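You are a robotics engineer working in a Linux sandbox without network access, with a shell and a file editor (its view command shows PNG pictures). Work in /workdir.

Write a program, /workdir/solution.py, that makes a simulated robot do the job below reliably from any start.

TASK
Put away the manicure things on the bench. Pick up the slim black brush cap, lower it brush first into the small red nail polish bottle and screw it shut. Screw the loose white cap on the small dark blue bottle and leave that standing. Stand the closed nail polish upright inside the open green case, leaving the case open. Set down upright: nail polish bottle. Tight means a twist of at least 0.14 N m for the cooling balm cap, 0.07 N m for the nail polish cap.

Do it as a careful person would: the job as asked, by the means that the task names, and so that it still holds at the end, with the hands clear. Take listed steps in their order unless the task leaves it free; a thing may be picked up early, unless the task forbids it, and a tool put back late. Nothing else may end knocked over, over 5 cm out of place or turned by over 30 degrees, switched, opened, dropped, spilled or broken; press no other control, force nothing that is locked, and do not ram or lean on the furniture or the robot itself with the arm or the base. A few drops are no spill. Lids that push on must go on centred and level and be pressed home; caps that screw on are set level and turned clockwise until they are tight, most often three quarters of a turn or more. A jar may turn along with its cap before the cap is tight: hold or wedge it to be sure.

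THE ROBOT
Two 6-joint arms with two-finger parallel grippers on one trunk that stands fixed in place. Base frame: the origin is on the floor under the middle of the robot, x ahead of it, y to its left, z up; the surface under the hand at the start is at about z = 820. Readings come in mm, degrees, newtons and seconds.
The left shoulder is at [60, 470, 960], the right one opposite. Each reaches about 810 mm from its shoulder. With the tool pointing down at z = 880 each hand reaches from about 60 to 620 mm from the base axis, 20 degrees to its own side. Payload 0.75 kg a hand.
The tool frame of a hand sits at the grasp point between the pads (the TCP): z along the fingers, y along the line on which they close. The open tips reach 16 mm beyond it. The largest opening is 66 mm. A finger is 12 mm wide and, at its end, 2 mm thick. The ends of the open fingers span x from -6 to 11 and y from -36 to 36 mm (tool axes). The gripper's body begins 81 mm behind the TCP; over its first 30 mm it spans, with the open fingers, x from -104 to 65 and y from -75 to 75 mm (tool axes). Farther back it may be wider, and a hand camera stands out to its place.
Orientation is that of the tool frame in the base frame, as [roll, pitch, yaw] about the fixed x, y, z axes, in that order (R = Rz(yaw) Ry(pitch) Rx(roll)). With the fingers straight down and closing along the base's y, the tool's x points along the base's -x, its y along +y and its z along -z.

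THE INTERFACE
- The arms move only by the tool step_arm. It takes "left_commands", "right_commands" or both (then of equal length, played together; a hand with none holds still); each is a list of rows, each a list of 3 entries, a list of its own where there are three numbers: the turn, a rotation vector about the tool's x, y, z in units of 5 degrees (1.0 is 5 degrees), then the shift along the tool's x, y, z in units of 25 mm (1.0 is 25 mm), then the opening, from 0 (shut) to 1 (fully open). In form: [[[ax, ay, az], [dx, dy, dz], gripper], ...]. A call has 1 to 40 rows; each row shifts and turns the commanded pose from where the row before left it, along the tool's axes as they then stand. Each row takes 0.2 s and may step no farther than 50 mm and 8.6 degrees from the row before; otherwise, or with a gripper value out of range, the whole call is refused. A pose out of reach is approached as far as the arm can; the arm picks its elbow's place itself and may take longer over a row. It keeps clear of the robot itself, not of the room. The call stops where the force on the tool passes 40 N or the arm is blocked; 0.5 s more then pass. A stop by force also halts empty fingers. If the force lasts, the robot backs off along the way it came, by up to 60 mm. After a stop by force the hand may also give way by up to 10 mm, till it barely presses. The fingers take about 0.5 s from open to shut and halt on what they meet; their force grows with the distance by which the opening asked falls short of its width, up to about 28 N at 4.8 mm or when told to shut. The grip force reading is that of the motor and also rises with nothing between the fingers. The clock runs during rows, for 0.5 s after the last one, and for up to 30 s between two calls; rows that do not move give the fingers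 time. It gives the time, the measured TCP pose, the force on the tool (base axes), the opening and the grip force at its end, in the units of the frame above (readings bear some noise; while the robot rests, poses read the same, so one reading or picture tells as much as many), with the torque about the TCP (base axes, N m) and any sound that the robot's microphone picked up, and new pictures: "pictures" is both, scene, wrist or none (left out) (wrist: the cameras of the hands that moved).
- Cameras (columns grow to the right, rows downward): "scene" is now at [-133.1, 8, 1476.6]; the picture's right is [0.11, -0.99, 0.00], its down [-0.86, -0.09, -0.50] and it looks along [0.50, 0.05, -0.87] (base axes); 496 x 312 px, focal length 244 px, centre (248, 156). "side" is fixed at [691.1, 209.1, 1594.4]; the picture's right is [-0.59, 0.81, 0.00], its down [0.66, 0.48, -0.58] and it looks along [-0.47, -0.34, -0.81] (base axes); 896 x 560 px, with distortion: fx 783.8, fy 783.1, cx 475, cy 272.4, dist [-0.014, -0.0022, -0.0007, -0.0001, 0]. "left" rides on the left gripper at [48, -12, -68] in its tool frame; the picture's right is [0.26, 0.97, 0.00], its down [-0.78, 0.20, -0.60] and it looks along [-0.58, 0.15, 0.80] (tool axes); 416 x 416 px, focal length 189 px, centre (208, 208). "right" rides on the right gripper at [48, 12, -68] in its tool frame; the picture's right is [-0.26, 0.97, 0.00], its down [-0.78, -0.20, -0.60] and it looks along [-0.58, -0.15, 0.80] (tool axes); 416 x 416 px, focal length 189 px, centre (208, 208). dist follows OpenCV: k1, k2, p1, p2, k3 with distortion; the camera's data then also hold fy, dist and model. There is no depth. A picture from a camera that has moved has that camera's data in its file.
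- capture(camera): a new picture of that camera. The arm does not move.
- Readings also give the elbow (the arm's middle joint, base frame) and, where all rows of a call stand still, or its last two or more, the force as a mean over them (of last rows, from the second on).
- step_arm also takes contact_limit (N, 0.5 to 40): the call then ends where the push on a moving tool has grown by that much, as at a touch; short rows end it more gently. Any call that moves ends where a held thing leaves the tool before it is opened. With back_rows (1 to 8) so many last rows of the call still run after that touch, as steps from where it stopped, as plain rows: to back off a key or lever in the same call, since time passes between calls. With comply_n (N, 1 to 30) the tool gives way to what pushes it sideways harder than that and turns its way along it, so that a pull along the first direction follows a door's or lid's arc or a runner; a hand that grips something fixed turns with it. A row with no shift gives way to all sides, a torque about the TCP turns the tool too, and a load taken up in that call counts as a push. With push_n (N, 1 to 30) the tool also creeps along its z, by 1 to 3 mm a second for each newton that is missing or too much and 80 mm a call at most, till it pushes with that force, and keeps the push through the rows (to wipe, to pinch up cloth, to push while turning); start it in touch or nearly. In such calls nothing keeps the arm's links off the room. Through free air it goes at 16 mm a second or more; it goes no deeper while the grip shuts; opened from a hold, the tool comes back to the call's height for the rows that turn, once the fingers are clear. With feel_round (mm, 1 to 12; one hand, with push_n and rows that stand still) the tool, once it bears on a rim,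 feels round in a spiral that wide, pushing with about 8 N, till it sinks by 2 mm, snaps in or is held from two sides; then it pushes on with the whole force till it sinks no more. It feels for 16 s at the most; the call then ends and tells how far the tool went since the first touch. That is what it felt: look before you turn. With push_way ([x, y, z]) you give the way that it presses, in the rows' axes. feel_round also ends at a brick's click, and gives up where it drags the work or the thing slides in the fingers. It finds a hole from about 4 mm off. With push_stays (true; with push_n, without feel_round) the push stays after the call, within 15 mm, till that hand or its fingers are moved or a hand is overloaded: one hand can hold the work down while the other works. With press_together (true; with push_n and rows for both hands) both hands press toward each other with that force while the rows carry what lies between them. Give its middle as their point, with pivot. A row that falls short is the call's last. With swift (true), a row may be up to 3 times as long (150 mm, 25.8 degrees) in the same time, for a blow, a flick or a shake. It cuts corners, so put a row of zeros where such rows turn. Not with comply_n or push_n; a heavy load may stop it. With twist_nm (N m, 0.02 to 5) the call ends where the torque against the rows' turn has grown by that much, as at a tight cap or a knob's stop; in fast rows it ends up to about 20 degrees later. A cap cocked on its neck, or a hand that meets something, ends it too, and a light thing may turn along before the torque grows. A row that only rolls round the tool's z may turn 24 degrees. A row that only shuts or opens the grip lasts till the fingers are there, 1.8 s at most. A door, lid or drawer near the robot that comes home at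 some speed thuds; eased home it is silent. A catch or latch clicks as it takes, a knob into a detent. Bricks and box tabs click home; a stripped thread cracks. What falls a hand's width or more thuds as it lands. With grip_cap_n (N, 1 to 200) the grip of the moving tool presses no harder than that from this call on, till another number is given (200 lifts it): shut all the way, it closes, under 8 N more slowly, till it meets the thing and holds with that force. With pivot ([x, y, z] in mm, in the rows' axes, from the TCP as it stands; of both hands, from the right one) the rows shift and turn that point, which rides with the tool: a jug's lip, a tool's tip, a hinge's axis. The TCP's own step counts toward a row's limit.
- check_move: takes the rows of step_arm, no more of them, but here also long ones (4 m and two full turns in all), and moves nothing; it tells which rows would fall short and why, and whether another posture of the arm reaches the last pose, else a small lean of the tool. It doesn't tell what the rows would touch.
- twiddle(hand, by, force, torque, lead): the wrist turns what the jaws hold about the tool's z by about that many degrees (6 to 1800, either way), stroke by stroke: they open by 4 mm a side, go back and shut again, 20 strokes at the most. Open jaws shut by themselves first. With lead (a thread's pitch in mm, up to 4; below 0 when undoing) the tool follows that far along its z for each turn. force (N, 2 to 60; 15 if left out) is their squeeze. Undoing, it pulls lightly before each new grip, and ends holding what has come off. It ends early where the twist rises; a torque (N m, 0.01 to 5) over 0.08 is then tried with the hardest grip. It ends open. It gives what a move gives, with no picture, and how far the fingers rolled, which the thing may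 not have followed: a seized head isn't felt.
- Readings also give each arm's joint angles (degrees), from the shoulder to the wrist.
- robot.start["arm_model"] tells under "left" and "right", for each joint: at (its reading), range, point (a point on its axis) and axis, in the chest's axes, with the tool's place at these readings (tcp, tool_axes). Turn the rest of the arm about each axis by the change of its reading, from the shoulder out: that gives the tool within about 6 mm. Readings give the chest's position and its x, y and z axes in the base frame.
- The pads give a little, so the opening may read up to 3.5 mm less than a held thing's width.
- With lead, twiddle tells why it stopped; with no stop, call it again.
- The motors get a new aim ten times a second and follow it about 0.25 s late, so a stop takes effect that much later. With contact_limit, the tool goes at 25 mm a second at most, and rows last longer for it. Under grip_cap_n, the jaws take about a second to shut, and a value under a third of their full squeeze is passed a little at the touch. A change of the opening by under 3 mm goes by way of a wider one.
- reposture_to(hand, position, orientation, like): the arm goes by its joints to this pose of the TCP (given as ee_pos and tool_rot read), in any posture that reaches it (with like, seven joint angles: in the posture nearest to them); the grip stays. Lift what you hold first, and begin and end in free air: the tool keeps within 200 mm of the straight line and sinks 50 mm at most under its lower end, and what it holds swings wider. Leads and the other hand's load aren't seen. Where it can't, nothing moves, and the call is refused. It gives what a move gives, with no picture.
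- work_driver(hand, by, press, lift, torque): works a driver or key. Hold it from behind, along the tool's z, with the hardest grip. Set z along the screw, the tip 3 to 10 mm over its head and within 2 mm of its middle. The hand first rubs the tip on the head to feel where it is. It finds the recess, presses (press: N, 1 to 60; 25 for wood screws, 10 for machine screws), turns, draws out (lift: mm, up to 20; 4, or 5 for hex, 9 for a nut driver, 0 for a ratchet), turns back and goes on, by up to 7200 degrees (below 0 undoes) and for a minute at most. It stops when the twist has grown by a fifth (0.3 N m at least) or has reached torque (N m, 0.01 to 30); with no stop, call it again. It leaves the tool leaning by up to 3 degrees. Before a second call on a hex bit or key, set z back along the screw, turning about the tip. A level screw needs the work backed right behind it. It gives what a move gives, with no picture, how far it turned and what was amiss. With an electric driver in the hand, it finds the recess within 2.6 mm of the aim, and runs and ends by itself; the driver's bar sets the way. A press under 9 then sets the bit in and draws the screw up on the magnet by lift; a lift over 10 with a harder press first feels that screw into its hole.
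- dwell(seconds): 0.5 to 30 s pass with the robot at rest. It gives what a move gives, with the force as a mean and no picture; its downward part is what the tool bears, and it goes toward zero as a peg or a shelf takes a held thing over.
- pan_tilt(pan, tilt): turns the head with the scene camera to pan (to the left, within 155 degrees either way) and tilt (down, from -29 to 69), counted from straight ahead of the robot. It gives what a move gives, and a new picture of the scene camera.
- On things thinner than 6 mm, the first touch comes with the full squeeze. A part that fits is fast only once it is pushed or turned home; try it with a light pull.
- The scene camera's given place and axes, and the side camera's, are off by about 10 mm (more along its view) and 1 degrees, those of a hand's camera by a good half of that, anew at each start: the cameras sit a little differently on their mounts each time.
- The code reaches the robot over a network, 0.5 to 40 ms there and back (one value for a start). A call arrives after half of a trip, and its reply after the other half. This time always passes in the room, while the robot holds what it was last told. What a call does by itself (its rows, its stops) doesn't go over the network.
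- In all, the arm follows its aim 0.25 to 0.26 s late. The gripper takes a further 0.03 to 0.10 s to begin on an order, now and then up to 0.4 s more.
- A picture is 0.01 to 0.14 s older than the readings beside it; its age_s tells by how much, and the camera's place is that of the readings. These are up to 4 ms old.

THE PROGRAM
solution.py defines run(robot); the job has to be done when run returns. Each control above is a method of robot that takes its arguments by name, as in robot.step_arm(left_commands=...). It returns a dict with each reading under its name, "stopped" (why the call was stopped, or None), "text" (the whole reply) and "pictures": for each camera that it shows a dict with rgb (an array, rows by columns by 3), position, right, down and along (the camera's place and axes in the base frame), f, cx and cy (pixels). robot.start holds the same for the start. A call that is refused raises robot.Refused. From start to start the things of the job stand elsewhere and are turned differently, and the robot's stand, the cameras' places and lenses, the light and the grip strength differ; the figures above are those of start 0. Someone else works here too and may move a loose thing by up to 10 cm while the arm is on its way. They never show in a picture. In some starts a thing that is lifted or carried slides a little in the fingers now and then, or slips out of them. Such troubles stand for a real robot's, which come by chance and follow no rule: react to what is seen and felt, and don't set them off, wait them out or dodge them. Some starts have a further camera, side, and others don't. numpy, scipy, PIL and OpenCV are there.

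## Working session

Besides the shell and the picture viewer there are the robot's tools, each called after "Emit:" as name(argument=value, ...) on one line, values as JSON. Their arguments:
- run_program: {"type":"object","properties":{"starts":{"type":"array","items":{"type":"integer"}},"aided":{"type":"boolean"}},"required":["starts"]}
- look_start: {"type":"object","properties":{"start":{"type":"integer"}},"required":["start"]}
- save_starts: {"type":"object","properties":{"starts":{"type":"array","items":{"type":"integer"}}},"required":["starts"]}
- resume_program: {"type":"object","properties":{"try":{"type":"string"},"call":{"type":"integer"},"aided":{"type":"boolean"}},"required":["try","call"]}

Start 0 reads:
clock: 0.0
left_ee_pos: [330.7, 127.6, 1038.5]
left_tool_rot: [179.4, -0.5, -180.0]
left_force: [0.3, 0.3, -0.6]
left_moment: [-0.01, -0.01, 0.01]
left_width: 66.1
left_grasp_force: 0.1
left_joint angles: [51.7, 15.8, 0.0, 73.0, 0.0, 91.9, 51.6]
left_elbow: [144.1, 361.0, 1230.7]
right_ee_pos: [266.7, -114.6, 1081.7]
right_tool_rot: [-179.4, -0.2, -180.0]
right_force: [0.2, 0.1, -0.1]
right_moment: [0.06, -0.03, -0.03]
right_width: 66.1
right_grasp_force: 0.1
right_joint angles: [59.9, 11.0, 0.0, 71.7, -0.1, 98.0, 59.8]
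right_elbow: [120.0, -368.5, 1242.7]
chest position: [-0.1, 0.1, 960.2]
chest axes: [[1.0, 0.0, 0.0], [0.0, 1.0, 0.0], [0.0, 0.0, 1.0]]
head pan, tilt: [6.2, 59.9]
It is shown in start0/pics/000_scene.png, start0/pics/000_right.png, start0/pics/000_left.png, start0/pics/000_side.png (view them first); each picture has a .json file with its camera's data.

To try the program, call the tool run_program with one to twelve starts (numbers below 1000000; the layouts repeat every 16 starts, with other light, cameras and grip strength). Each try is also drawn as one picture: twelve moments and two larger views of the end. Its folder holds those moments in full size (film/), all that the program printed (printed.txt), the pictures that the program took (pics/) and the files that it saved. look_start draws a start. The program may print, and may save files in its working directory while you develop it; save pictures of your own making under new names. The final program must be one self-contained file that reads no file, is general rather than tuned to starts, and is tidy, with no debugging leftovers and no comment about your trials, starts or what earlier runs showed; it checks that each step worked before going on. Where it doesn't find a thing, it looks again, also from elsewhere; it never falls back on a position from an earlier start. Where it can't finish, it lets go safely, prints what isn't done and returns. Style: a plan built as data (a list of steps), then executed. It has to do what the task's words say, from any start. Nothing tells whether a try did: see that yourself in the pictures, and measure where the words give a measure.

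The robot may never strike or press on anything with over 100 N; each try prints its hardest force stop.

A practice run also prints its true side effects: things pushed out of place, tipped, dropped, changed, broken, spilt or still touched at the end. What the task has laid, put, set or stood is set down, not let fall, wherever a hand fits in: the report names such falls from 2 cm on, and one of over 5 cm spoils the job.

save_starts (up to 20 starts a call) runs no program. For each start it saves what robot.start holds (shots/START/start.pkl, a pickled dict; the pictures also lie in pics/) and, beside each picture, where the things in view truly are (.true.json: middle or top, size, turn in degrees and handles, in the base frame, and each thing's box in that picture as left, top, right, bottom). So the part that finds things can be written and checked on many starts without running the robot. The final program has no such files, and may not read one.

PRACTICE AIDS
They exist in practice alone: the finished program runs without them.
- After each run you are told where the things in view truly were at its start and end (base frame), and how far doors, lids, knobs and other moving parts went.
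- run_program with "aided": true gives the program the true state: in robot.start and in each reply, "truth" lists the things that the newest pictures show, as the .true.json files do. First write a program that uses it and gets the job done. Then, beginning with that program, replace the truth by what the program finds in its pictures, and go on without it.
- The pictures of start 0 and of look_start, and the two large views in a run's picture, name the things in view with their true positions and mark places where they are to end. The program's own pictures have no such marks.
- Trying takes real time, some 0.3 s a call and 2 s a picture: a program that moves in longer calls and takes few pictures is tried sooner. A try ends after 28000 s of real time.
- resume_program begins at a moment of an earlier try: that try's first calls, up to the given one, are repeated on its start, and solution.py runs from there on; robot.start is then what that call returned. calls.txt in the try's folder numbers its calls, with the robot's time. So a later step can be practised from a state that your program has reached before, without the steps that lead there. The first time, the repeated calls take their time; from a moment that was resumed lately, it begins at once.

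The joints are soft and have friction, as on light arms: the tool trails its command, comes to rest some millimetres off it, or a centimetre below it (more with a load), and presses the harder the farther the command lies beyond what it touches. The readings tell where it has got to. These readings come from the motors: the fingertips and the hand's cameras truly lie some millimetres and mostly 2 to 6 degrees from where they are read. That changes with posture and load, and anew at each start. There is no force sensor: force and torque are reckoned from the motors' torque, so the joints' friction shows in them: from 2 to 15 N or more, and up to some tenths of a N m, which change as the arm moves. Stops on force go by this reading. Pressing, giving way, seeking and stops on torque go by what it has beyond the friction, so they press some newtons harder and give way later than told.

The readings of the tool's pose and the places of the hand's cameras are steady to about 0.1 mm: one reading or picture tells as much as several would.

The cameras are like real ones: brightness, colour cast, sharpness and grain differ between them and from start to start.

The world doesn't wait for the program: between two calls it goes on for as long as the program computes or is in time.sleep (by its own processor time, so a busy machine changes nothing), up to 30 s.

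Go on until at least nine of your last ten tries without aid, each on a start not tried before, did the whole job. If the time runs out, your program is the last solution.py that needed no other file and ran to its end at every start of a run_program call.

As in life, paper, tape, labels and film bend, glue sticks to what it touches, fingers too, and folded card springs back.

```bash
cd /workdir; ls -laR . | head -50; nproc; free -g; python3 -c "import numpy, scipy, cv2, PIL; print(numpy.__version__, scipy.__version__, cv2.__version__, PIL.__version__)"; python3 --version; pip list 2>/dev/null
```

```text
.:
total 16
drwxr-xr-x  4 agent agent 4096 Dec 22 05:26 .
drwxr-xr-x 22 root  root  4096 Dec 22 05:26 ..
drwxr-xr-x  2 agent agent 4096 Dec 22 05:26 pics
drwxr-xr-x  3 agent agent 4096 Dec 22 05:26 start0

./pics:
total 8
drwxr-xr-x 2 agent agent 4096 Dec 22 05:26 .
drwxr-xr-x 4 agent agent 4096 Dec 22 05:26 ..

./start0:
total 12
drwxr-xr-x 3 agent agent 4096 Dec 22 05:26 .
drwxr-xr-x 4 agent agent 4096 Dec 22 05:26 ..
drwxr-xr-x 2 agent agent 4096 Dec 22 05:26 pics

./start0/pics:
total 1360
drwxr-xr-x 2 agent agent   4096 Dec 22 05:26 .
drwxr-xr-x 3 agent agent   4096 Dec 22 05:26 ..
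-rw-r--r-- 1 agent agent    194 Jan  1  1970 000_left.json
-rw-r--r-- 1 agent agent 270060 Jan  1  1970 000_left.png
-rw-r--r-- 1 agent agent    198 Jan  1  1970 000_right.json
-rw-r--r-- 1 agent agent 246827 Jan  1  1970 000_right.png
-rw-r--r-- 1 agent agent    195 Jan  1  1970 000_scene.json
-rw-r--r-- 1 agent agent 235363 Jan  1  1970 000_scene.png
-rw-r--r-- 1 agent agent    276 Jan  1  1970 000_side.json
-rw-r--r-- 1 agent agent 609595 Jan  1  1970 000_side.png
2
               total        used        free      shared  buff/cache   available
Mem:               3           0           3           0           0           3
Swap:              0           0           0
2.3.5 1.16.1 4.12.0 12.3.0
Python 3.13.15
```

View /workdir/start0/pics/000_scene.png

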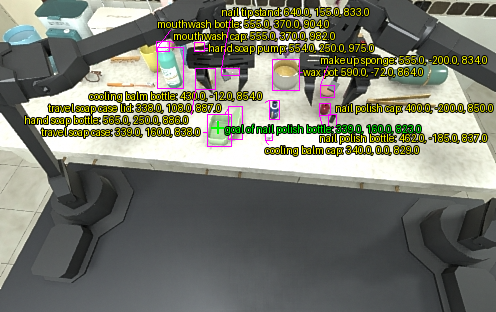

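View /workdir/start0/pics/000_side.png

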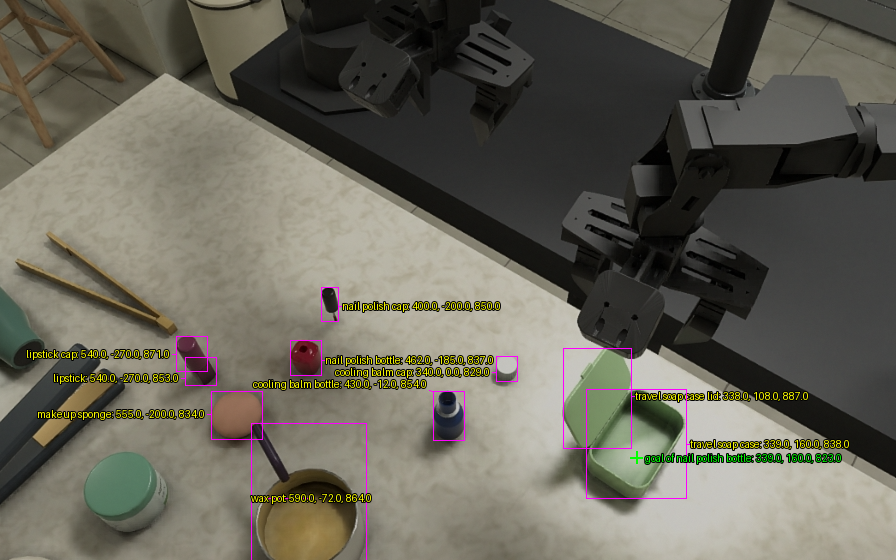

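View /workdir/start0/pics/000_left.png

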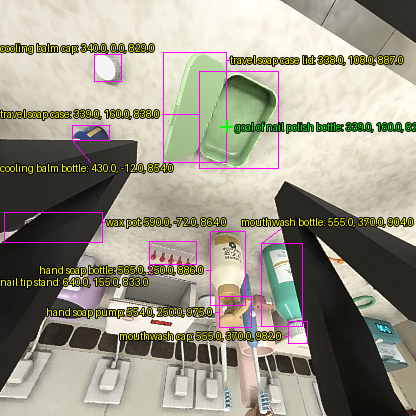

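View /workdir/start0/pics/000_right.png

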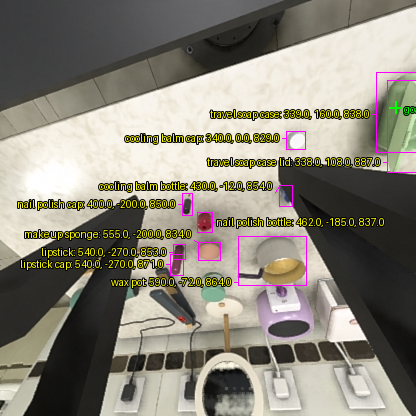

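Emit:
save_starts(starts=[0,1,2,3,4,5,6,7,8,9,10,11,12,13,14,15])

```text
shots/0: start.pkl, pics/000_scene.true.json, pics/000_right.true.json, pics/000_left.true.json, pics/000_side.true.json
shots/1: start.pkl, pics/000_scene.true.json, pics/000_right.true.json, pics/000_left.true.json, pics/000_side.true.json
shots/2: start.pkl, pics/000_scene.true.json, pics/000_right.true.json, pics/000_left.true.json, pics/000_side.true.json
shots/3: start.pkl, pics/000_scene.true.json, pics/000_right.true.json, pics/000_left.true.json, pics/000_side.true.json
shots/4: start.pkl, pics/000_scene.true.json, pics/000_right.true.json, pics/000_left.true.json, pics/000_side.true.json
shots/5: start.pkl, pics/000_scene.true.json, pics/000_right.true.json, pics/000_left.true.json, pics/000_side.true.json
shots/6: start.pkl, pics/000_scene.true.json, pics/000_right.true.json, pics/000_left.true.json, pics/000_side.true.json
shots/7: start.pkl, pics/000_scene.true.json, pics/000_right.true.json, pics/000_left.true.json, pics/000_side.true.json
shots/8: start.pkl, pics/000_scene.true.json, pics/000_right.true.json, pics/000_left.true.json, pics/000_side.true.json
shots/9: start.pkl, pics/000_scene.true.json, pics/000_right.true.json, pics/000_left.true.json, pics/000_side.true.json
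shots/10: start.pkl, pics/000_scene.true.json, pics/000_right.true.json, pics/000_left.true.json, pics/000_side.true.json
shots/11: start.pkl, pics/000_scene.true.json, pics/000_right.true.json, pics/000_left.true.json, pics/000_side.true.json
shots/12: start.pkl, pics/000_scene.true.json, pics/000_right.true.json, pics/000_left.true.json, pics/000_side.true.json
shots/13: start.pkl, pics/000_scene.true.json, pics/000_right.true.json, pics/000_left.true.json, pics/000_side.true.json
shots/14: start.pkl, pics/000_scene.true.json, pics/000_right.true.json, pics/000_left.true.json, pics/000_side.true.json
shots/15: start.pkl, pics/000_scene.true.json, pics/000_right.true.json, pics/000_left.true.json, pics/000_side.true.json
```

```bash
cd /workdir; cat start0/pics/*.json; ls -R shots | head -40
```

```text
{"position": [282.3, 114.4, 1106.7], "right": [-0.2562, 0.9665, 0.0147], "down": [0.7805, 0.1979, 0.593], "along": [0.5702, 0.1635, -0.805], "f": 188.9, "cx": 208.0, "cy": 208.0, "age_s": 0.046}{"position": [219.4, -102.1, 1150.5], "right": [0.2545, 0.9671, -0.009], "down": [0.7786, -0.1994, 0.5951], "along": [0.5737, -0.1584, -0.8037], "f": 188.9, "cx": 208.0, "cy": 208.0, "age_s": 0.043}{"position": [-133.1, 8.0, 1476.6], "right": [0.1075, -0.9942, 0.0], "down": [-0.8604, -0.0931, -0.5011], "along": [0.4982, 0.0539, -0.8654], "f": 244.4, "cx": 248.0, "cy": 156.0, "age_s": 0.025}{"position": [691.1, 209.1, 1594.4], "right": [-0.5874, 0.8093, 0.0], "down": [0.6594, 0.4786, -0.5798], "along": [-0.4692, -0.3405, -0.8148], "f": 783.8, "cx": 475.0, "cy": 272.4, "fy": 783.1, "dist": [-0.014, -0.0022, -0.0007, -0.0001, 0], "model": "radial", "age_s": 0.061}shots:
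0
1
10
11
12
13
14
15
2
3
4
5
6
7
8
9

shots/0:
pics
start.pkl

shots/0/pics:
000_left.json
000_left.png
000_left.true.json
000_right.json
000_right.png
000_right.true.json
000_scene.json
000_scene.png
000_scene.true.json
000_side.json
000_side.png
000_side.true.json

shots/1:
pics
start.pkl
```

```bash
cd /workdir; python3 -c "
import pickle, json
d=pickle.load(open('shots/0/start.pkl','rb'))
for k,v in d.items():
    if k=='pictures':
        for c,p in v.items(): print(c,{a:(b.shape if hasattr(b,'shape') and a=='rgb' else b) for a,b in p.items()})
    else: print(k,':',v)
"; cat shots/0/pics/000_side.true.json; echo; cat shots/0/pics/000_scene.true.json
```

```text
stopped : None
text : clock: 0.0
left_ee_pos: [330.7, 127.6, 1038.5]
left_tool_rot: [179.4, -0.5, -180.0]
left_force: [0.3, 0.3, -0.6]
left_moment: [-0.01, -0.01, 0.01]
left_width: 66.1
left_grasp_force: 0.1
left_joint angles: [51.7, 15.8, 0.0, 73.0, 0.0, 91.9, 51.6]
left_elbow: [144.1, 361.0, 1230.7]
right_ee_pos: [266.7, -114.6, 1081.7]
right_tool_rot: [-179.4, -0.2, -180.0]
right_force: [0.2, 0.1, -0.1]
right_moment: [0.06, -0.03, -0.03]
right_width: 66.1
right_grasp_force: 0.1
right_joint angles: [59.9, 11.0, 0.0, 71.7, -0.1, 98.0, 59.8]
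right_elbow: [120.0, -368.5, 1242.7]
chest position: [-0.1, 0.1, 960.2]
chest axes: [[1.0, 0.0, 0.0], [0.0, 1.0, 0.0], [0.0, 0.0, 1.0]]
head pan, tilt: [6.2, 59.9]
clock : 0.0
left_ee_pos : [330.7, 127.6, 1038.5]
left_tool_rot : [179.4, -0.5, -180.0]
left_force : [0.3, 0.3, -0.6]
left_moment : [-0.01, -0.01, 0.01]
left_width : 66.1
left_grasp_force : 0.1
left_joint angles : [51.7, 15.8, 0.0, 73.0, 0.0, 91.9, 51.6]
left_elbow : [144.1, 361.0, 1230.7]
right_ee_pos : [266.7, -114.6, 1081.7]
right_tool_rot : [-179.4, -0.2, -180.0]
right_force : [0.2, 0.1, -0.1]
right_moment : [0.06, -0.03, -0.03]
right_width : 66.1
right_grasp_force : 0.1
right_joint angles : [59.9, 11.0, 0.0, 71.7, -0.1, 98.0, 59.8]
right_elbow : [120.0, -368.5, 1242.7]
chest position : [-0.1, 0.1, 960.2]
chest axes : [[1.0, 0.0, 0.0], [0.0, 1.0, 0.0], [0.0, 0.0, 1.0]]
head pan, tilt : [6.2, 59.9]
scene {'position': array([-133.1,    8. , 1476.6]), 'right': array([ 0.1075, -0.9942,  0.    ]), 'down': array([-0.8604, -0.0931, -0.5011]), 'along': array([ 0.4982,  0.0539, -0.8654]), 'f': 244.4, 'cx': 248.0, 'cy': 156.0, 'age_s': 0.025, 'rgb': (312, 496, 3)}
right {'position': array([ 219.4, -102.1, 1150.5]), 'right': array([ 0.2545,  0.9671, -0.009 ]), 'down': array([ 0.7786, -0.1994,  0.5951]), 'along': array([ 0.5737, -0.1584, -0.8037]), 'f': 188.9, 'cx': 208.0, 'cy': 208.0, 'age_s': 0.043, 'rgb': (416, 416, 3)}
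left {'position': array([ 282.3,  114.4, 1106.7]), 'right': array([-0.2562,  0.9665,  0.0147]), 'down': array([0.7805, 0.1979, 0.593 ]), 'along': array([ 0.5702,  0.1635, -0.805 ]), 'f': 188.9, 'cx': 208.0, 'cy': 208.0, 'age_s': 0.046, 'rgb': (416, 416, 3)}
side {'position': array([ 691.1,  209.1, 1594.4]), 'right': array([-0.5874,  0.8093,  0.    ]), 'down': array([ 0.6594,  0.4786, -0.5798]), 'along': array([-0.4692, -0.3405, -0.8148]), 'f': 783.8, 'cx': 475.0, 'cy': 272.4, 'fy': 783.1, 'dist': array([-0.014 , -0.0022, -0.0007, -0.0001,  0.    ]), 'model': 'radial', 'age_s': 0.061, 'rgb': (560, 896, 3)}
arm_model : {'left': {'at': [51.69, 15.84, 0.0, 73.01, 0.01, 91.93, 51.6], 'range': [[-175.0, 175.0], [-104.0, 70.0], [0.0, 0.0], [2.0, 178.0], [-175.0, 175.0], [-105.0, 126.0], [-175.0, 175.0]], 'point': [[60.0, 470.0, -48.0], [60.0, 470.0, 0.0], [60.0, 470.0, 0.0], [146.3, 360.8, 272.3], [270.2, 203.9, 276.4], [332.2, 125.4, 278.4], [331.3, 126.5, 173.6]], 'axis': [[0.0, 0.0, -1.0], [0.7847, 0.6199, 0.0], [0.0, 0.0, 0.0], [0.7847, 0.6199, 0.0], [-0.6198, 0.7845, -0.0201], [0.7847, 0.6199, -0.0003], [0.0087, -0.0106, 0.9999]], 'slides': [False, False, False, False, False, False, False], 'tcp': [330.6, 127.5, 78.6], 'tool_axes': [[-1.0, 0.0008, 0.0079], [0.0009, 0.9999, 0.0105], [-0.0079, 0.0106, -0.9999]]}, 'right': {'at': [59.88, 10.98, 0.0, 71.69, -0.07, 97.98, 59.79], 'range': [[-175.0, 175.0], [-104.0, 70.0], [0.0, 0.0], [2.0, 178.0], [-175.0, 175.0], [-105.0, 126.0], [-175.0, 175.0]], 'point': [[60.0, -470.0, -48.1], [60.0, -470.0, 0.0], [60.0, -470.0, 0.0], [118.0, -370.0, 283.2], [217.6, -198.4, 308.7], [267.4, -112.6, 321.4], [266.9, -113.7, 216.7]], 'axis': [[0.0, 0.0, 1.0], [-0.865, 0.5019, 0.0], [0.0, 0.0, 0.0], [-0.865, 0.5019, 0.0], [0.4978, 0.8579, 0.1275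], [-0.8649, 0.502, -0.0012], [-0.0047, -0.0105, -0.9999]], 'slides': [False, False, False, False, False, False, False], 'tcp': [266.5, -114.7, 121.7], 'tool_axes': [[-1.0, -0.0006, 0.0039], [-0.0006, 0.9999, -0.0105], [-0.0039, -0.0105, -0.9999]]}}
{"time_s": 0.0, "things": [{"name": "nail polish bottle", "centre": [462.0, -185.0, 837.0], "size": [29.0, 27.0, 35.0], "yaw": -163.0, "tilt": 0, "foot_top_z": [820.0, 855.0], "box": [290, 340, 321, 375]}, {"name": "cooling balm bottle", "centre": [430.0, -12.0, 854.0], "size": [32.0, 32.0, 68.0], "yaw": -52.0, "tilt": 0, "foot_top_z": [820.0, 888.0], "box": [433, 391, 464, 440]}, {"name": "travel soap case", "top": [339.0, 160.0, 823.0], "size": [90.0, 58.0], "yaw": 179.0}, {"name": "travel soap case lid", "centre": [338.0, 108.0, 887.0], "handles": [[338.0, 90.0, 919.0]], "moves": "turns", "axis": [1.0, -0.01, 0.0], "pivot": [339.0, 126.0, 858.0], "now": 120.0, "shut_open": [0.0, 140.0], "box": [563, 348, 631, 448]}, {"name": "travel soap case", "centre": [339.0, 160.0, 838.0], "size": [100.0, 68.0, 36.0], "yaw": 179.0, "tilt": 0, "foot_top_z": [820.0, 856.0], "box": [586, 389, 686, 498]}, {"name": "cooling balm cap", "centre": [340.0, 0.0, 829.0], "size": [23.0, 23.0, 18.0], "yaw": -90.0, "tilt": 0, "foot_top_z": [820.0, 838.0], "box": [496, 356, 517, 381]}, {"name": "hand soap pump", "centre": [554.0, 250.0, 975.0], "handles": [[565.0, 250.0, 982.0]], "moves": "slides", "axis": [0.0, 0.0, -1.0], "now": -0.0, "shut_open": [0.0, 12.0]}, {"name": "nail polish cap", "centre": [400.0, -200.0, 850.0], "size": [15.0, 15.0, 60.0], "yaw": -90.0, "tilt": 0, "foot_top_z": [820.0, 880.0], "box": [321, 287, 338, 321]}, {"name": "hand soap bottle", "centre": [565.0, 250.0, 886.0], "size": [64.0, 64.0, 132.0], "yaw": -90.0, "tilt": 0, "foot_top_z":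 [820.0, 952.0]}, {"name": "mouthwash cap", "centre": [555.0, 370.0, 982.0], "size": [38.0, 38.0, 18.0], "yaw": -90.0, "tilt": 0, "foot_top_z": [973.0, 991.0]}, {"name": "mouthwash bottle", "centre": [555.0, 370.0, 904.0], "size": [60.0, 60.0, 168.0], "yaw": -90.0, "tilt": 0, "foot_top_z": [820.0, 988.0]}, {"name": "lipstick cap", "centre": [540.0, -270.0, 871.0], "size": [21.0, 20.0, 42.0], "yaw": -90.0, "tilt": 0, "foot_top_z": [850.0, 892.0], "box": [176, 336, 207, 371]}, {"name": "wax pot", "centre": [590.0, -72.0, 864.0], "size": [152.0, 94.0, 89.0], "yaw": -110.0, "tilt": 0, "foot_top_z": [820.0, 909.0], "box": [251, 423, 366, 574]}, {"name": "nail tip stand", "centre": [640.0, 155.0, 833.0], "size": [100.0, 36.0, 26.0], "yaw": -90.0, "tilt": 0, "foot_top_z": [820.0, 846.0]}, {"name": "makeup sponge", "centre": [555.0, -200.0, 834.0], "corners": [[581.0, -200.0, 834.0], [555.0, -173.0, 834.0], [529.0, -200.0, 834.0], [555.0, -227.0, 834.0]], "top_z": 848.0, "box": [211, 391, 262, 439]}, {"name": "lipstick", "centre": [540.0, -270.0, 853.0], "size": [21.0, 21.0, 66.0], "yaw": -90.0, "tilt": 0, "foot_top_z": [820.0, 886.0], "box": [185, 357, 216, 385]}]}
{"time_s": 0.0, "things": [{"name": "nail polish bottle", "centre": [462.0, -185.0, 837.0], "size": [29.0, 27.0, 35.0], "yaw": -163.0, "tilt": 0, "foot_top_z": [820.0, 855.0], "box": [319, 103, 330, 115]}, {"name": "cooling balm bottle", "centre": [430.0, -12.0, 854.0], "size": [32.0, 32.0, 68.0], "yaw": -52.0, "tilt": 0, "foot_top_z": [820.0, 888.0], "box": [269, 100, 279, 119]}, {"name": "travel soap case", "top": [339.0, 160.0, 823.0], "size": [90.0, 58.0], "yaw": 179.0}, {"name": "travel soap case lid", "centre": [338.0, 108.0, 887.0], "handles": [[338.0, 90.0, 919.0]], "moves": "turns", "axis": [1.0, -0.01, 0.0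], "pivot": [339.0, 126.0, 858.0], "now": 120.0, "shut_open": [0.0, 140.0], "box": [228, 106, 242, 139]}, {"name": "travel soap case", "centre": [339.0, 160.0, 838.0], "size": [100.0, 68.0, 36.0], "yaw": 179.0, "tilt": 0, "foot_top_z": [820.0, 856.0], "box": [207, 114, 231, 146]}, {"name": "cooling balm cap", "centre": [340.0, 0.0, 829.0], "size": [23.0, 23.0, 18.0], "yaw": -90.0, "tilt": 0, "foot_top_z": [820.0, 838.0], "box": [265, 131, 272, 140]}, {"name": "hand soap pump", "centre": [554.0, 250.0, 975.0], "handles": [[565.0, 250.0, 982.0]], "moves": "slides", "axis": [0.0, 0.0, -1.0], "now": -0.0, "shut_open": [0.0, 12.0], "box": [194, 42, 204, 51]}, {"name": "nail polish cap", "centre": [400.0, -200.0, 850.0], "size": [15.0, 15.0, 60.0], "yaw": -90.0, "tilt": 0, "foot_top_z": [820.0, 880.0], "box": [328, 114, 336, 127]}, {"name": "hand soap bottle", "centre": [565.0, 250.0, 886.0], "size": [64.0, 64.0, 132.0], "yaw": -90.0, "tilt": 0, "foot_top_z": [820.0, 952.0], "box": [195, 68, 215, 89]}, {"name": "mouthwash cap", "centre": [555.0, 370.0, 982.0], "size": [38.0, 38.0, 18.0], "yaw": -90.0, "tilt": 0, "foot_top_z": [973.0, 991.0], "box": [156, 41, 169, 51]}, {"name": "mouthwash bottle", "centre": [555.0, 370.0, 904.0], "size": [60.0, 60.0, 168.0], "yaw": -90.0, "tilt": 0, "foot_top_z": [820.0, 988.0], "box": [157, 47, 183, 88]}, {"name": "lipstick cap", "centre": [540.0, -270.0, 871.0], "size": [21.0, 20.0, 42.0], "yaw": -90.0, "tilt": 0, "foot_top_z": [850.0, 892.0]}, {"name": "wax pot", "centre": [590.0, -72.0, 864.0], "size": [152.0, 94.0, 89.0], "yaw": -110.0, "tilt": 0, "foot_top_z": [820.0, 909.0], "box": [272, 59, 299, 90]}, {"name": "nail tip stand", "centre": [640.0, 155.0, 833.0], "size": [100.0, 36.0, 26.0], "yaw": -90.0, "tilt": 0, "foot_top_z": [820.0,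 846.0], "box": [221, 68, 239, 75]}, {"name": "makeup sponge", "centre": [555.0, -200.0, 834.0], "corners": [[581.0, -200.0, 834.0], [555.0, -173.0, 834.0], [529.0, -200.0, 834.0], [555.0, -227.0, 834.0]], "top_z": 848.0, "box": [320, 85, 334, 97]}, {"name": "lipstick", "centre": [540.0, -270.0, 853.0], "size": [21.0, 21.0, 66.0], "yaw": -90.0, "tilt": 0, "foot_top_z": [820.0, 886.0]}]}
```

```bash
cd /workdir; mkdir -p dev; cat > dev/truth.py <<'E'
import json,glob,pickle
def truth(s,root='shots'):
    T={}
    for f in glob.glob(f'/workdir/{root}/{s}/pics/*.true.json'):
        for t in json.load(open(f))['things']:
            n=t['name']+('_top' if 'top' in t else '')
            T[n]=t
    return T
def start(s): return pickle.load(open(f'/workdir/shots/{s}/start.pkl','rb'))
E
python3 -c "
import sys; sys.path.insert(0,'dev')
from truth import *
for s in range(16):
    T=truth(s); d=start(s)
    print('---',s,list(d['pictures']),d['left_ee_pos'],d['right_ee_pos'],d['head pan, tilt'],d['chest position'],d['pictures']['scene']['position'],d['pictures']['scene']['f'],d['pictures']['left']['f'],d['pictures']['right']['f'])
    for n in ['nail polish bottle','nail polish cap','cooling balm bottle','cooling balm cap','travel soap case','travel soap case lid']:
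        t=T.get(n)
        if t: print('   ',n,t.get('centre'),t.get('size'),t.get('yaw'),t.get('tilt'),t.get('foot_top_z'),t.get('now'))
        else: print('   ',n,'MISSING')
    print('    others',[(n,t.get('centre')) for n,t in T.items() if not any(k in n for k in ['nail polish','cooling','travel'])])
"

```

```text
--- 0 ['scene', 'right', 'left', 'side'] [330.7, 127.6, 1038.5] [266.7, -114.6, 1081.7] [6.2, 59.9] [-0.1, 0.1, 960.2] [-133.1    8.  1476.6] 244.4 188.9 188.9
    nail polish bottle [462.0, -185.0, 837.0] [29.0, 27.0, 35.0] -163.0 0 [820.0, 855.0] None
    nail polish cap [400.0, -200.0, 850.0] [15.0, 15.0, 60.0] -90.0 0 [820.0, 880.0] None
    cooling balm bottle [430.0, -12.0, 854.0] [32.0, 32.0, 68.0] -52.0 0 [820.0, 888.0] None
    cooling balm cap [340.0, 0.0, 829.0] [23.0, 23.0, 18.0] -90.0 0 [820.0, 838.0] None
    travel soap case [339.0, 160.0, 838.0] [100.0, 68.0, 36.0] 179.0 0 [820.0, 856.0] None
    travel soap case lid [338.0, 108.0, 887.0] None None None None 120.0
    others [('hand soap pump', [554.0, 250.0, 975.0]), ('hand soap bottle', [565.0, 250.0, 886.0]), ('mouthwash cap', [555.0, 370.0, 982.0]), ('mouthwash bottle', [555.0, 370.0, 904.0]), ('lipstick cap', [540.0, -270.0, 871.0]), ('wax pot', [590.0, -72.0, 864.0]), ('nail tip stand', [640.0, 155.0, 833.0]), ('makeup sponge', [555.0, -200.0, 834.0]), ('lipstick', [540.0, -270.0, 853.0])]
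--- 1 ['scene', 'right', 'left', 'side'] [341.5, 94.4, 1037.4] [307.3, -176.4, 1102.0] [2.2, 42.6] [-0.1, -0.0, 960.0] [-112.7    3.7 1502.3] 201.4 188.9 188.9
    nail polish bottle [363.0, -170.0, 837.0] [29.0, 27.0, 35.0] -97.0 0 [820.0, 855.0] None
    nail polish cap [450.0, -200.0, 850.0] [15.0, 15.0, 60.0] -90.0 0 [820.0, 880.0] None
    cooling balm bottle [465.0, 43.0, 854.0] [32.0, 32.0, 68.0] 151.0 0 [820.0, 888.0] None
    cooling balm cap [390.0, 0.0, 829.0] [23.0, 23.0, 18.0] -90.0 0 [820.0, 838.0] None
    travel soap case [366.0, 170.0, 838.0] [100.0, 68.0, 36.0] 77.0 0 [820.0, 856.0] None
    travel soap case lid [315.0, 181.0, 887.0] None None None None 120.0
    others [('hand soap pump', [604.0, 250.0, 975.0]), ('hand soap bottle', [615.0, 250.0, 886.0]), ('lipstick cap', [590.0, -270.0, 871.0]), ('mouthwash cap', [605.0, 370.0, 982.0]), ('wax pot', [640.0, -72.0, 864.0]), ('lipstick', [590.0, -270.0, 853.0]), ('gel nail tip', [690.0, 155.0, 849.0])]
--- 2 ['scene', 'right', 'left', 'side'] [278.2, 82.2, 1082.3] [307.2, -176.3, 1114.0] [9.0, 57.5] [0.2, 0.0, 960.0] [-130.4   12.1 1479.8] 224.3 188.9 188.9
    nail polish bottle [434.0, -89.0, 837.0] [29.0, 27.0, 35.0] 98.0 0 [820.0, 855.0] None
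    nail polish cap [450.0, -200.0, 850.0] [15.0, 15.0, 60.0] -90.0 0 [820.0, 880.0] None
    cooling balm bottle [484.0, -51.0, 854.0] [32.0, 32.0, 68.0] -102.0 0 [820.0, 888.0] None
    cooling balm cap [390.0, 0.0, 829.0] [23.0, 23.0, 18.0] -90.0 0 [820.0, 838.0] None
    travel soap case [477.0, 217.0, 838.0] [100.0, 68.0, 36.0] -65.0 0 [820.0, 856.0] None
    travel soap case lid [524.0, 239.0, 887.0] None None None None 120.0
    others [('hand soap pump', [604.0, 250.0, 975.0]), ('lipstick cap', [590.0, -270.0, 871.0]), ('lipstick', [590.0, -270.0, 853.0]), ('makeup sponge', [605.0, -200.0, 834.0]), ('hand soap bottle', [615.0, 250.0, 886.0]), ('mouthwash cap', [605.0, 370.0, 982.0])]
--- 3 ['scene', 'right', 'left', 'side'] [266.5, 115.8, 1066.8] [321.2, -149.8, 1039.6] [-0.8, 51.4] [-0.1, -0.1, 960.2] [-1.2190e+02 -1.2000e+00  1.4885e+03] 249.8 188.9 188.9
    nail polish bottle [456.0, 37.0, 837.0] [29.0, 27.0, 35.0] 172.0 0 [820.0, 855.0] None
    nail polish cap [400.0, -200.0, 850.0] [15.0, 15.0, 60.0] -90.0 0 [820.0, 880.0] None
    cooling balm bottle [394.0, -43.0, 854.0] [32.0, 32.0, 68.0] 140.0 0 [820.0, 888.0] None
    cooling balm cap [340.0, 0.0, 829.0] [23.0, 23.0, 18.0] -90.0 0 [820.0, 838.0] None
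    travel soap case [362.0, 250.0, 838.0] [100.0, 68.0, 36.0] -97.0 0 [820.0, 856.0] None
    travel soap case lid [414.0, 244.0, 887.0] None None None None 120.0
    others [('lipstick cap', [540.0, -270.0, 871.0]), ('makeup sponge', [555.0, -200.0, 834.0]), ('lipstick', [540.0, -270.0, 853.0]), ('hand soap pump', [554.0, 250.0, 975.0]), ('wax pot', [590.0, -72.0, 864.0]), ('hand soap bottle', [565.0, 250.0, 886.0]), ('mouthwash cap', [555.0, 370.0, 982.0]), ('face cream lid', [680.0, -220.0, 866.0]), ('towel tongs', [522.0, -455.0, 828.0])]
--- 4 ['scene', 'right', 'left', 'side'] [330.3, 127.9, 1038.5] [313.7, -164.9, 1061.8] [-8.5, 51.6] [-0.0, 0.2, 960.0] [-123.1  -12.6 1488.2] 235.0 188.9 188.9
    nail polish bottle [462.0, -155.0, 837.0] [29.0, 27.0, 35.0] 57.0 0 [820.0, 855.0] None
    nail polish cap [450.0, -200.0, 850.0] [15.0, 15.0, 60.0] -90.0 0 [820.0, 880.0] None
    cooling balm bottle [391.0, -80.0, 854.0] [32.0, 32.0, 68.0] 12.0 0 [820.0, 888.0] None
    cooling balm cap [390.0, 0.0, 829.0] [23.0, 23.0, 18.0] -90.0 0 [820.0, 838.0] None
    travel soap case [395.0, 282.0, 838.0] [100.0, 68.0, 36.0] -165.0 0 [820.0, 856.0] None
    travel soap case lid [408.0, 232.0, 887.0] None None None None 120.0
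    others [('hand soap pump', [604.0, 250.0, 975.0]), ('hand soap bottle', [615.0, 250.0, 886.0]), ('lipstick cap', [590.0, -270.0, 871.0]), ('lipstick', [590.0, -270.0, 853.0]), ('mouthwash cap', [605.0, 370.0, 982.0]), ('makeup sponge', [605.0, -200.0, 834.0]), ('mouthwash bottle', [605.0, 370.0, 904.0]), ('gel nail tip', [690.0, 117.0, 849.0])]
--- 5 ['scene', 'right', 'left', 'side'] [260.5, 127.4, 1076.2] [323.8, -143.3, 1038.9] [-14.3, 53.1] [0.1, -0.0, 959.9] [-126.5  -20.6 1486.1] 208.0 188.9 188.9
    nail polish bottle [347.0, -192.0, 837.0] [29.0, 27.0, 35.0] -17.0 0 [820.0, 855.0] None
    nail polish cap [400.0, -200.0, 850.0] [15.0, 15.0, 60.0] -90.0 0 [820.0, 880.0] None
    cooling balm bottle [415.0, -32.0, 854.0] [32.0, 32.0, 68.0] -173.0 0 [820.0, 888.0] None
    cooling balm cap [340.0, 0.0, 829.0] [23.0, 23.0, 18.0] -90.0 0 [820.0, 838.0] None
    travel soap case [433.0, 166.0, 838.0] [100.0, 68.0, 36.0] -99.0 0 [820.0, 856.0] None
    travel soap case lid [484.0, 158.0, 887.0] None None None None 120.0
    others [('lipstick cap', [540.0, -270.0, 871.0]), ('makeup sponge', [555.0, -200.0, 834.0]), ('lipstick', [540.0, -270.0, 853.0]), ('hand soap pump', [554.0, 250.0, 975.0]), ('wax pot', [590.0, -72.0, 864.0]), ('hand soap bottle', [565.0, 250.0, 886.0]), ('mouthwash cap', [555.0, 370.0, 982.0]), ('face cream lid', [680.0, -220.0, 866.0]), ('face cream jar', [680.0, -220.0, 844.0])]
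--- 6 ['scene', 'right', 'left', 'side'] [309.7, 171.3, 1117.9] [333.9, -118.5, 1039.0] [11.3, 54.5] [-0.1, -0.1, 960.1] [-127.3   15.9 1483.9] 251.3 188.9 188.9
    nail polish bottle [339.0, -17.0, 837.0] [29.0, 27.0, 35.0] 13.0 0 [820.0, 855.0] None
    nail polish cap [400.0, -150.0, 850.0] [15.0, 15.0, 60.0] -90.0 0 [820.0, 880.0] None
    cooling balm bottle [538.0, 101.0, 854.0] [32.0, 32.0, 68.0] 39.0 0 [820.0, 888.0] None
    cooling balm cap [340.0, 50.0, 829.0] [23.0, 23.0, 18.0] -90.0 0 [820.0, 838.0] None
    travel soap case [376.0, 307.0, 838.0] [100.0, 68.0, 36.0] -49.0 0 [820.0, 856.0] None
    travel soap case lid [415.0, 341.0, 887.0] None None None None 120.0
    others [('lipstick cap', [540.0, -220.0, 871.0]), ('lipstick', [540.0, -220.0, 853.0]), ('makeup sponge', [555.0, -150.0, 834.0]), ('hand soap pump', [554.0, 300.0, 975.0]), ('wax pot', [590.0, -22.0, 864.0]), ('mouthwash cap', [555.0, 420.0, 982.0]), ('hand soap bottle', [565.0, 300.0, 886.0]), ('face cream lid', [680.0, -170.0, 866.0]), ('towel tongs', [522.0, -405.0, 828.0])]
--- 7 ['scene', 'right', 'left', 'side'] [341.1, 301.5, 1088.0] [342.5, -91.2, 1037.5] [13.3, 48.2] [0.1, -0.0, 960.1] [-120.8   20.4 1493.3] 231.2 188.9 188.9
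    nail polish bottle [416.0, -96.0, 837.0] [29.0, 27.0, 35.0] -74.0 0 [820.0, 855.0] None
    nail polish cap [400.0, -150.0, 850.0] [15.0, 15.0, 60.0] -90.0 0 [820.0, 880.0] None
    cooling balm bottle [369.0, 121.0, 854.0] [32.0, 32.0, 68.0] 98.0 0 [820.0, 888.0] None
    cooling balm cap [340.0, 50.0, 829.0] [23.0, 23.0, 18.0] -90.0 0 [820.0, 838.0] None
    travel soap case [393.0, 254.0, 838.0] [100.0, 68.0, 36.0] 38.0 0 [820.0, 856.0] None
    travel soap case lid [361.0, 295.0, 887.0] None None None None 120.0
    others [('hand soap pump', [554.0, 300.0, 975.0]), ('mouthwash cap', [555.0, 420.0, 982.0]), ('lipstick cap', [540.0, -220.0, 871.0]), ('makeup sponge', [555.0, -150.0, 834.0]), ('lipstick', [540.0, -220.0, 853.0]), ('hand soap bottle', [565.0, 300.0, 886.0]), ('mouthwash bottle', [555.0, 420.0, 904.0]), ('wax pot', [590.0, -22.0, 864.0]), ('toothbrush key', [653.0, 335.0, 920.0])]
--- 8 ['scene', 'right', 'left', 'side'] [273.5, 98.2, 1098.0] [309.4, -172.2, 1117.7] [11.6, 42.8] [0.1, 0.1, 959.9] [-114.8   19.  1502. ] 242.9 188.9 188.9
    nail polish bottle [448.0, -132.0, 837.0] [29.0, 27.0, 35.0] -64.0 0 [820.0, 855.0] None
    nail polish cap [400.0, -200.0, 850.0] [15.0, 15.0, 60.0] -90.0 0 [820.0, 880.0] None
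    cooling balm bottle [385.0, -86.0, 854.0] [32.0, 32.0, 68.0] -59.0 0 [820.0, 888.0] None
    cooling balm cap [340.0, 0.0, 829.0] [23.0, 23.0, 18.0] -90.0 0 [820.0, 838.0] None
    travel soap case [372.0, 301.0, 838.0] [100.0, 68.0, 36.0] -117.0 0 [820.0, 856.0] None
    travel soap case lid [418.0, 277.0, 887.0] None None None None 120.0
    others [('hand soap pump', [554.0, 250.0, 975.0]), ('lipstick cap', [540.0, -270.0, 871.0]), ('lipstick', [540.0, -270.0, 853.0]), ('makeup sponge', [555.0, -200.0, 834.0]), ('hand soap bottle', [565.0, 250.0, 886.0]), ('mouthwash cap', [555.0, 370.0, 982.0]), ('wax pot', [590.0, -72.0, 864.0]), ('face cream lid', [680.0, -220.0, 866.0]), ('mouthwash bottle', [555.0, 370.0, 904.0])]
--- 9 ['scene', 'right', 'left', 'side'] [366.4, 202.4, 1039.1] [343.2, -86.7, 1038.0] [-8.2, 60.3] [-0.1, -0.0, 959.9] [-134.   -10.6 1476.1] 209.3 188.9 188.9
    nail polish bottle [354.0, -38.0, 837.0] [29.0, 27.0, 35.0] -63.0 0 [820.0, 855.0] None
    nail polish cap [400.0, -150.0, 850.0] [15.0, 15.0, 60.0] -90.0 0 [820.0, 880.0] None
    cooling balm bottle [521.0, 130.0, 854.0] [32.0, 32.0, 68.0] 171.0 0 [820.0, 888.0] None
    cooling balm cap [340.0, 50.0, 829.0] [23.0, 23.0, 18.0] -90.0 0 [820.0, 838.0] None
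    travel soap case [368.0, 236.0, 838.0] [100.0, 68.0, 36.0] 113.0 0 [820.0, 856.0] None
    travel soap case lid [320.0, 215.0, 887.0] None None None None 120.0
    others [('hand soap pump', [554.0, 300.0, 975.0]), ('hand soap bottle', [565.0, 300.0, 886.0]), ('lipstick cap', [540.0, -220.0, 871.0]), ('mouthwash cap', [555.0, 420.0, 982.0]), ('makeup sponge', [555.0, -150.0, 834.0]), ('lipstick', [540.0, -220.0, 853.0]), ('mouthwash bottle', [555.0, 420.0, 904.0]), ('gel nail tip', [640.0, 186.0, 849.0])]
--- 10 ['scene', 'right', 'left', 'side'] [311.4, 169.7, 1097.3] [340.6, -96.4, 1037.9] [12.1, 54.6] [-0.1, 0.0, 960.0] [-127.5   17.  1483.9] 248.9 188.9 188.9
    nail polish bottle [456.0, -208.0, 837.0] [29.0, 27.0, 35.0] -121.0 0 [820.0, 855.0] None
    nail polish cap [400.0, -200.0, 850.0] [15.0, 15.0, 60.0] -90.0 0 [820.0, 880.0] None
    cooling balm bottle [338.0, 62.0, 854.0] [32.0, 32.0, 68.0] -95.0 0 [820.0, 888.0] None
    cooling balm cap [340.0, 0.0, 829.0] [23.0, 23.0, 18.0] -90.0 0 [820.0, 838.0] None
    travel soap case [321.0, 280.0, 838.0] [100.0, 68.0, 36.0] -39.0 0 [820.0, 856.0] None
    travel soap case lid [354.0, 320.0, 887.0] None None None None 120.0
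    others [('hand soap pump', [554.0, 250.0, 975.0]), ('lipstick cap', [540.0, -270.0, 871.0]), ('makeup sponge', [555.0, -200.0, 834.0]), ('lipstick', [540.0, -270.0, 853.0]), ('wax pot', [590.0, -72.0, 864.0]), ('mouthwash cap', [555.0, 370.0, 982.0]), ('hand soap bottle', [565.0, 250.0, 886.0]), ('mouthwash bottle', [555.0, 370.0, 904.0]), ('face cream lid', [680.0, -220.0, 866.0])]
--- 11 ['scene', 'right', 'left', 'side'] [342.6, 90.8, 1038.4] [294.4, -197.3, 1094.4] [-4.6, 37.2] [-0.1, -0.1, 960.0] [-108.4   -7.8 1511.4] 213.1 188.9 188.9
    nail polish bottle [451.0, -138.0, 837.0] [29.0, 27.0, 35.0] 150.0 0 [820.0, 855.0] None
    nail polish cap [450.0, -250.0, 850.0] [15.0, 15.0, 60.0] -90.0 0 [820.0, 880.0] None
    cooling balm bottle [520.0, -59.0, 854.0] [32.0, 32.0, 68.0] 14.0 0 [820.0, 888.0] None
    cooling balm cap [390.0, -50.0, 829.0] [23.0, 23.0, 18.0] -90.0 0 [820.0, 838.0] None
    travel soap case [399.0, 128.0, 838.0] [100.0, 68.0, 36.0] -104.0 0 [820.0, 856.0] None
    travel soap case lid [449.0, 115.0, 887.0] None None None None 120.0
    others [('hand soap pump', [604.0, 200.0, 975.0]), ('hand soap bottle', [615.0, 200.0, 886.0]), ('mouthwash cap', [605.0, 320.0, 982.0]), ('mouthwash bottle', [605.0, 320.0, 904.0]), ('lipstick cap', [590.0, -320.0, 871.0]), ('lipstick', [590.0, -320.0, 853.0]), ('middle bench drawer', [510.0, 99.0, 669.0]), ('makeup sponge', [605.0, -250.0, 834.0]), ('nail tip stand', [690.0, 105.0, 833.0])]
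--- 12 ['scene', 'right', 'left', 'side'] [313.8, 163.8, 1039.2] [342.5, -89.9, 1037.8] [-2.3, 54.3] [0.0, -0.0, 960.1] [-125.4   -3.3 1484.3] 220.2 188.9 188.9
    nail polish bottle [482.0, -19.0, 837.0] [29.0, 27.0, 35.0] -114.0 0 [820.0, 855.0] None
    nail polish cap [400.0, -200.0, 850.0] [15.0, 15.0, 60.0] -90.0 0 [820.0, 880.0] None
    cooling balm bottle [432.0, 70.0, 854.0] [32.0, 32.0, 68.0] -112.0 0 [820.0, 888.0] None
    cooling balm cap [340.0, 0.0, 829.0] [23.0, 23.0, 18.0] -90.0 0 [820.0, 838.0] None
    travel soap case [335.0, 241.0, 838.0] [100.0, 68.0, 36.0] 16.0 0 [820.0, 856.0] None
    travel soap case lid [321.0, 291.0, 887.0] None None None None 120.0
    others [('hand soap pump', [554.0, 250.0, 975.0]), ('hand soap bottle', [565.0, 250.0, 886.0]), ('makeup sponge', [555.0, -200.0, 834.0]), ('lipstick cap', [540.0, -270.0, 871.0]), ('mouthwash cap', [555.0, 370.0, 982.0]), ('wax pot', [590.0, -72.0, 864.0]), ('lipstick', [540.0, -270.0, 853.0]), ('mouthwash bottle', [555.0, 370.0, 904.0]), ('nail tip stand', [640.0, 155.0, 833.0])]
--- 13 ['scene', 'right', 'left', 'side'] [276.1, 89.9, 1069.9] [366.0, -202.8, 1039.1] [8.0, 42.8] [-0.0, 0.1, 960.1] [-113.8   13.1 1501.9] 209.3 188.9 188.9
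    nail polish bottle [401.0, -118.0, 837.0] [29.0, 27.0, 35.0] -95.0 0 [820.0, 855.0] None
    nail polish cap [400.0, -200.0, 850.0] [15.0, 15.0, 60.0] -90.0 0 [820.0, 880.0] None
    cooling balm bottle [453.0, -19.0, 854.0] [32.0, 32.0, 68.0] 23.0 0 [820.0, 888.0] None
    cooling balm cap [340.0, 0.0, 829.0] [23.0, 23.0, 18.0] -90.0 0 [820.0, 838.0] None
    travel soap case [462.0, 285.0, 838.0] [100.0, 68.0, 36.0] -84.0 0 [820.0, 856.0] None
    travel soap case lid [514.0, 290.0, 887.0] None None None None 120.0
    others [('lipstick cap', [540.0, -270.0, 871.0]), ('lipstick', [540.0, -270.0, 853.0]), ('makeup sponge', [555.0, -200.0, 834.0]), ('hand soap pump', [554.0, 250.0, 975.0]), ('wax pot', [590.0, -72.0, 864.0]), ('towel tongs', [522.0, -455.0, 828.0]), ('face cream lid', [680.0, -220.0, 866.0]), ('hand soap bottle', [565.0, 250.0, 886.0]), ('face cream jar', [680.0, -220.0, 844.0])]
--- 14 ['scene', 'right', 'left', 'side'] [366.2, 202.7, 1039.6] [321.8, -148.6, 1039.3] [10.6, 46.2] [-0.1, 0.0, 960.1] [-117.8   16.7 1496.4] 190.1 188.9 188.9
    nail polish bottle [391.0, -90.0, 837.0] [29.0, 27.0, 35.0] -164.0 0 [820.0, 855.0] None
    nail polish cap [400.0, -200.0, 850.0] [15.0, 15.0, 60.0] -90.0 0 [820.0, 880.0] None
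    cooling balm bottle [485.0, 161.0, 854.0] [32.0, 32.0, 68.0] -166.0 0 [820.0, 888.0] None
    cooling balm cap [340.0, 0.0, 829.0] [23.0, 23.0, 18.0] -90.0 0 [820.0, 838.0] None
    travel soap case [435.0, 19.0, 838.0] [100.0, 68.0, 36.0] 24.0 0 [820.0, 856.0] None
    travel soap case lid [414.0, 66.0, 887.0] None None None None 120.0
    others [('hand soap pump', [554.0, 250.0, 975.0]), ('mouthwash cap', [555.0, 370.0, 982.0]), ('hand soap bottle', [565.0, 250.0, 886.0]), ('mouthwash bottle', [555.0, 370.0, 904.0]), ('lipstick cap', [540.0, -270.0, 871.0]), ('toothbrush key', [653.0, 285.0, 920.0]), ('makeup sponge', [555.0, -200.0, 834.0]), ('lipstick', [540.0, -270.0, 853.0]), ('gel nail tip', [640.0, 193.0, 849.0])]
--- 15 ['scene', 'right', 'left', 'side'] [288.3, 32.3, 1036.9] [343.5, -239.5, 1087.6] [-20.6, 55.2] [-0.0, -0.1, 960.0] [-131.7  -28.2 1482.9] 202.9 188.9 188.9
    nail polish bottle [353.0, -252.0, 837.0] [29.0, 27.0, 35.0] 101.0 0 [820.0, 855.0] None
    nail polish cap [400.0, -250.0, 850.0] [15.0, 15.0, 60.0] -90.0 0 [820.0, 880.0] None
    cooling balm bottle [445.0, -87.0, 854.0] [32.0, 32.0, 68.0] 49.0 0 [820.0, 888.0] None
    cooling balm cap [340.0, -50.0, 829.0] [23.0, 23.0, 18.0] -90.0 0 [820.0, 838.0] None
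    travel soap case [268.0, 111.0, 838.0] [100.0, 68.0, 36.0] 10.0 0 [820.0, 856.0] None
    travel soap case lid [259.0, 162.0, 887.0] None None None None 120.0
    others [('lipstick cap', [540.0, -320.0, 871.0]), ('lipstick', [540.0, -320.0, 853.0]), ('hand soap pump', [554.0, 200.0, 975.0]), ('makeup sponge', [555.0, -250.0, 834.0]), ('hand soap bottle', [565.0, 200.0, 886.0]), ('wax pot', [590.0, -122.0, 864.0]), ('face cream lid', [680.0, -270.0, 866.0]), ('towel tongs', [522.0, -505.0, 828.0]), ('gel nail tip', [640.0, 67.0, 849.0])]
```

```bash
cd /workdir; mkdir -p v; python3 -c "
import sys; sys.path.insert(0,'dev')
from truth import *
import cv2, numpy as np
ims=[start(s)['pictures']['side']['rgb'] for s in range(16)]
ims=[cv2.resize(i,(448,280),interpolation=cv2.INTER_AREA) for i in ims]
M=np.vstack([np.hstack(ims[r*4:r*4+4]) for r in range(4)])
cv2.imwrite('v/side.png',M[...,::-1])
ims=[start(s)['pictures']['scene']['rgb'] for s in range(16)]
M=np.vstack([np.hstack(ims[r*4:r*4+4]) for r in range(4)])
cv2.imwrite('v/scene.png',M[...,::-1])
ims=[start(s)['pictures']['right']['rgb'] for s in range(16)]
M=np.vstack([np.hstack(ims[r*4:r*4+4]) for r in range(4)])
cv2.imwrite('v/right.png',M[...,::-1])
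ims=[start(s)['pictures']['left']['rgb'] for s in range(16)]
M=np.vstack([np.hstack(ims[r*4:r*4+4]) for r in range(4)])
cv2.imwrite('v/left.png',M[...,::-1])
"

```

```text
(no output)
```

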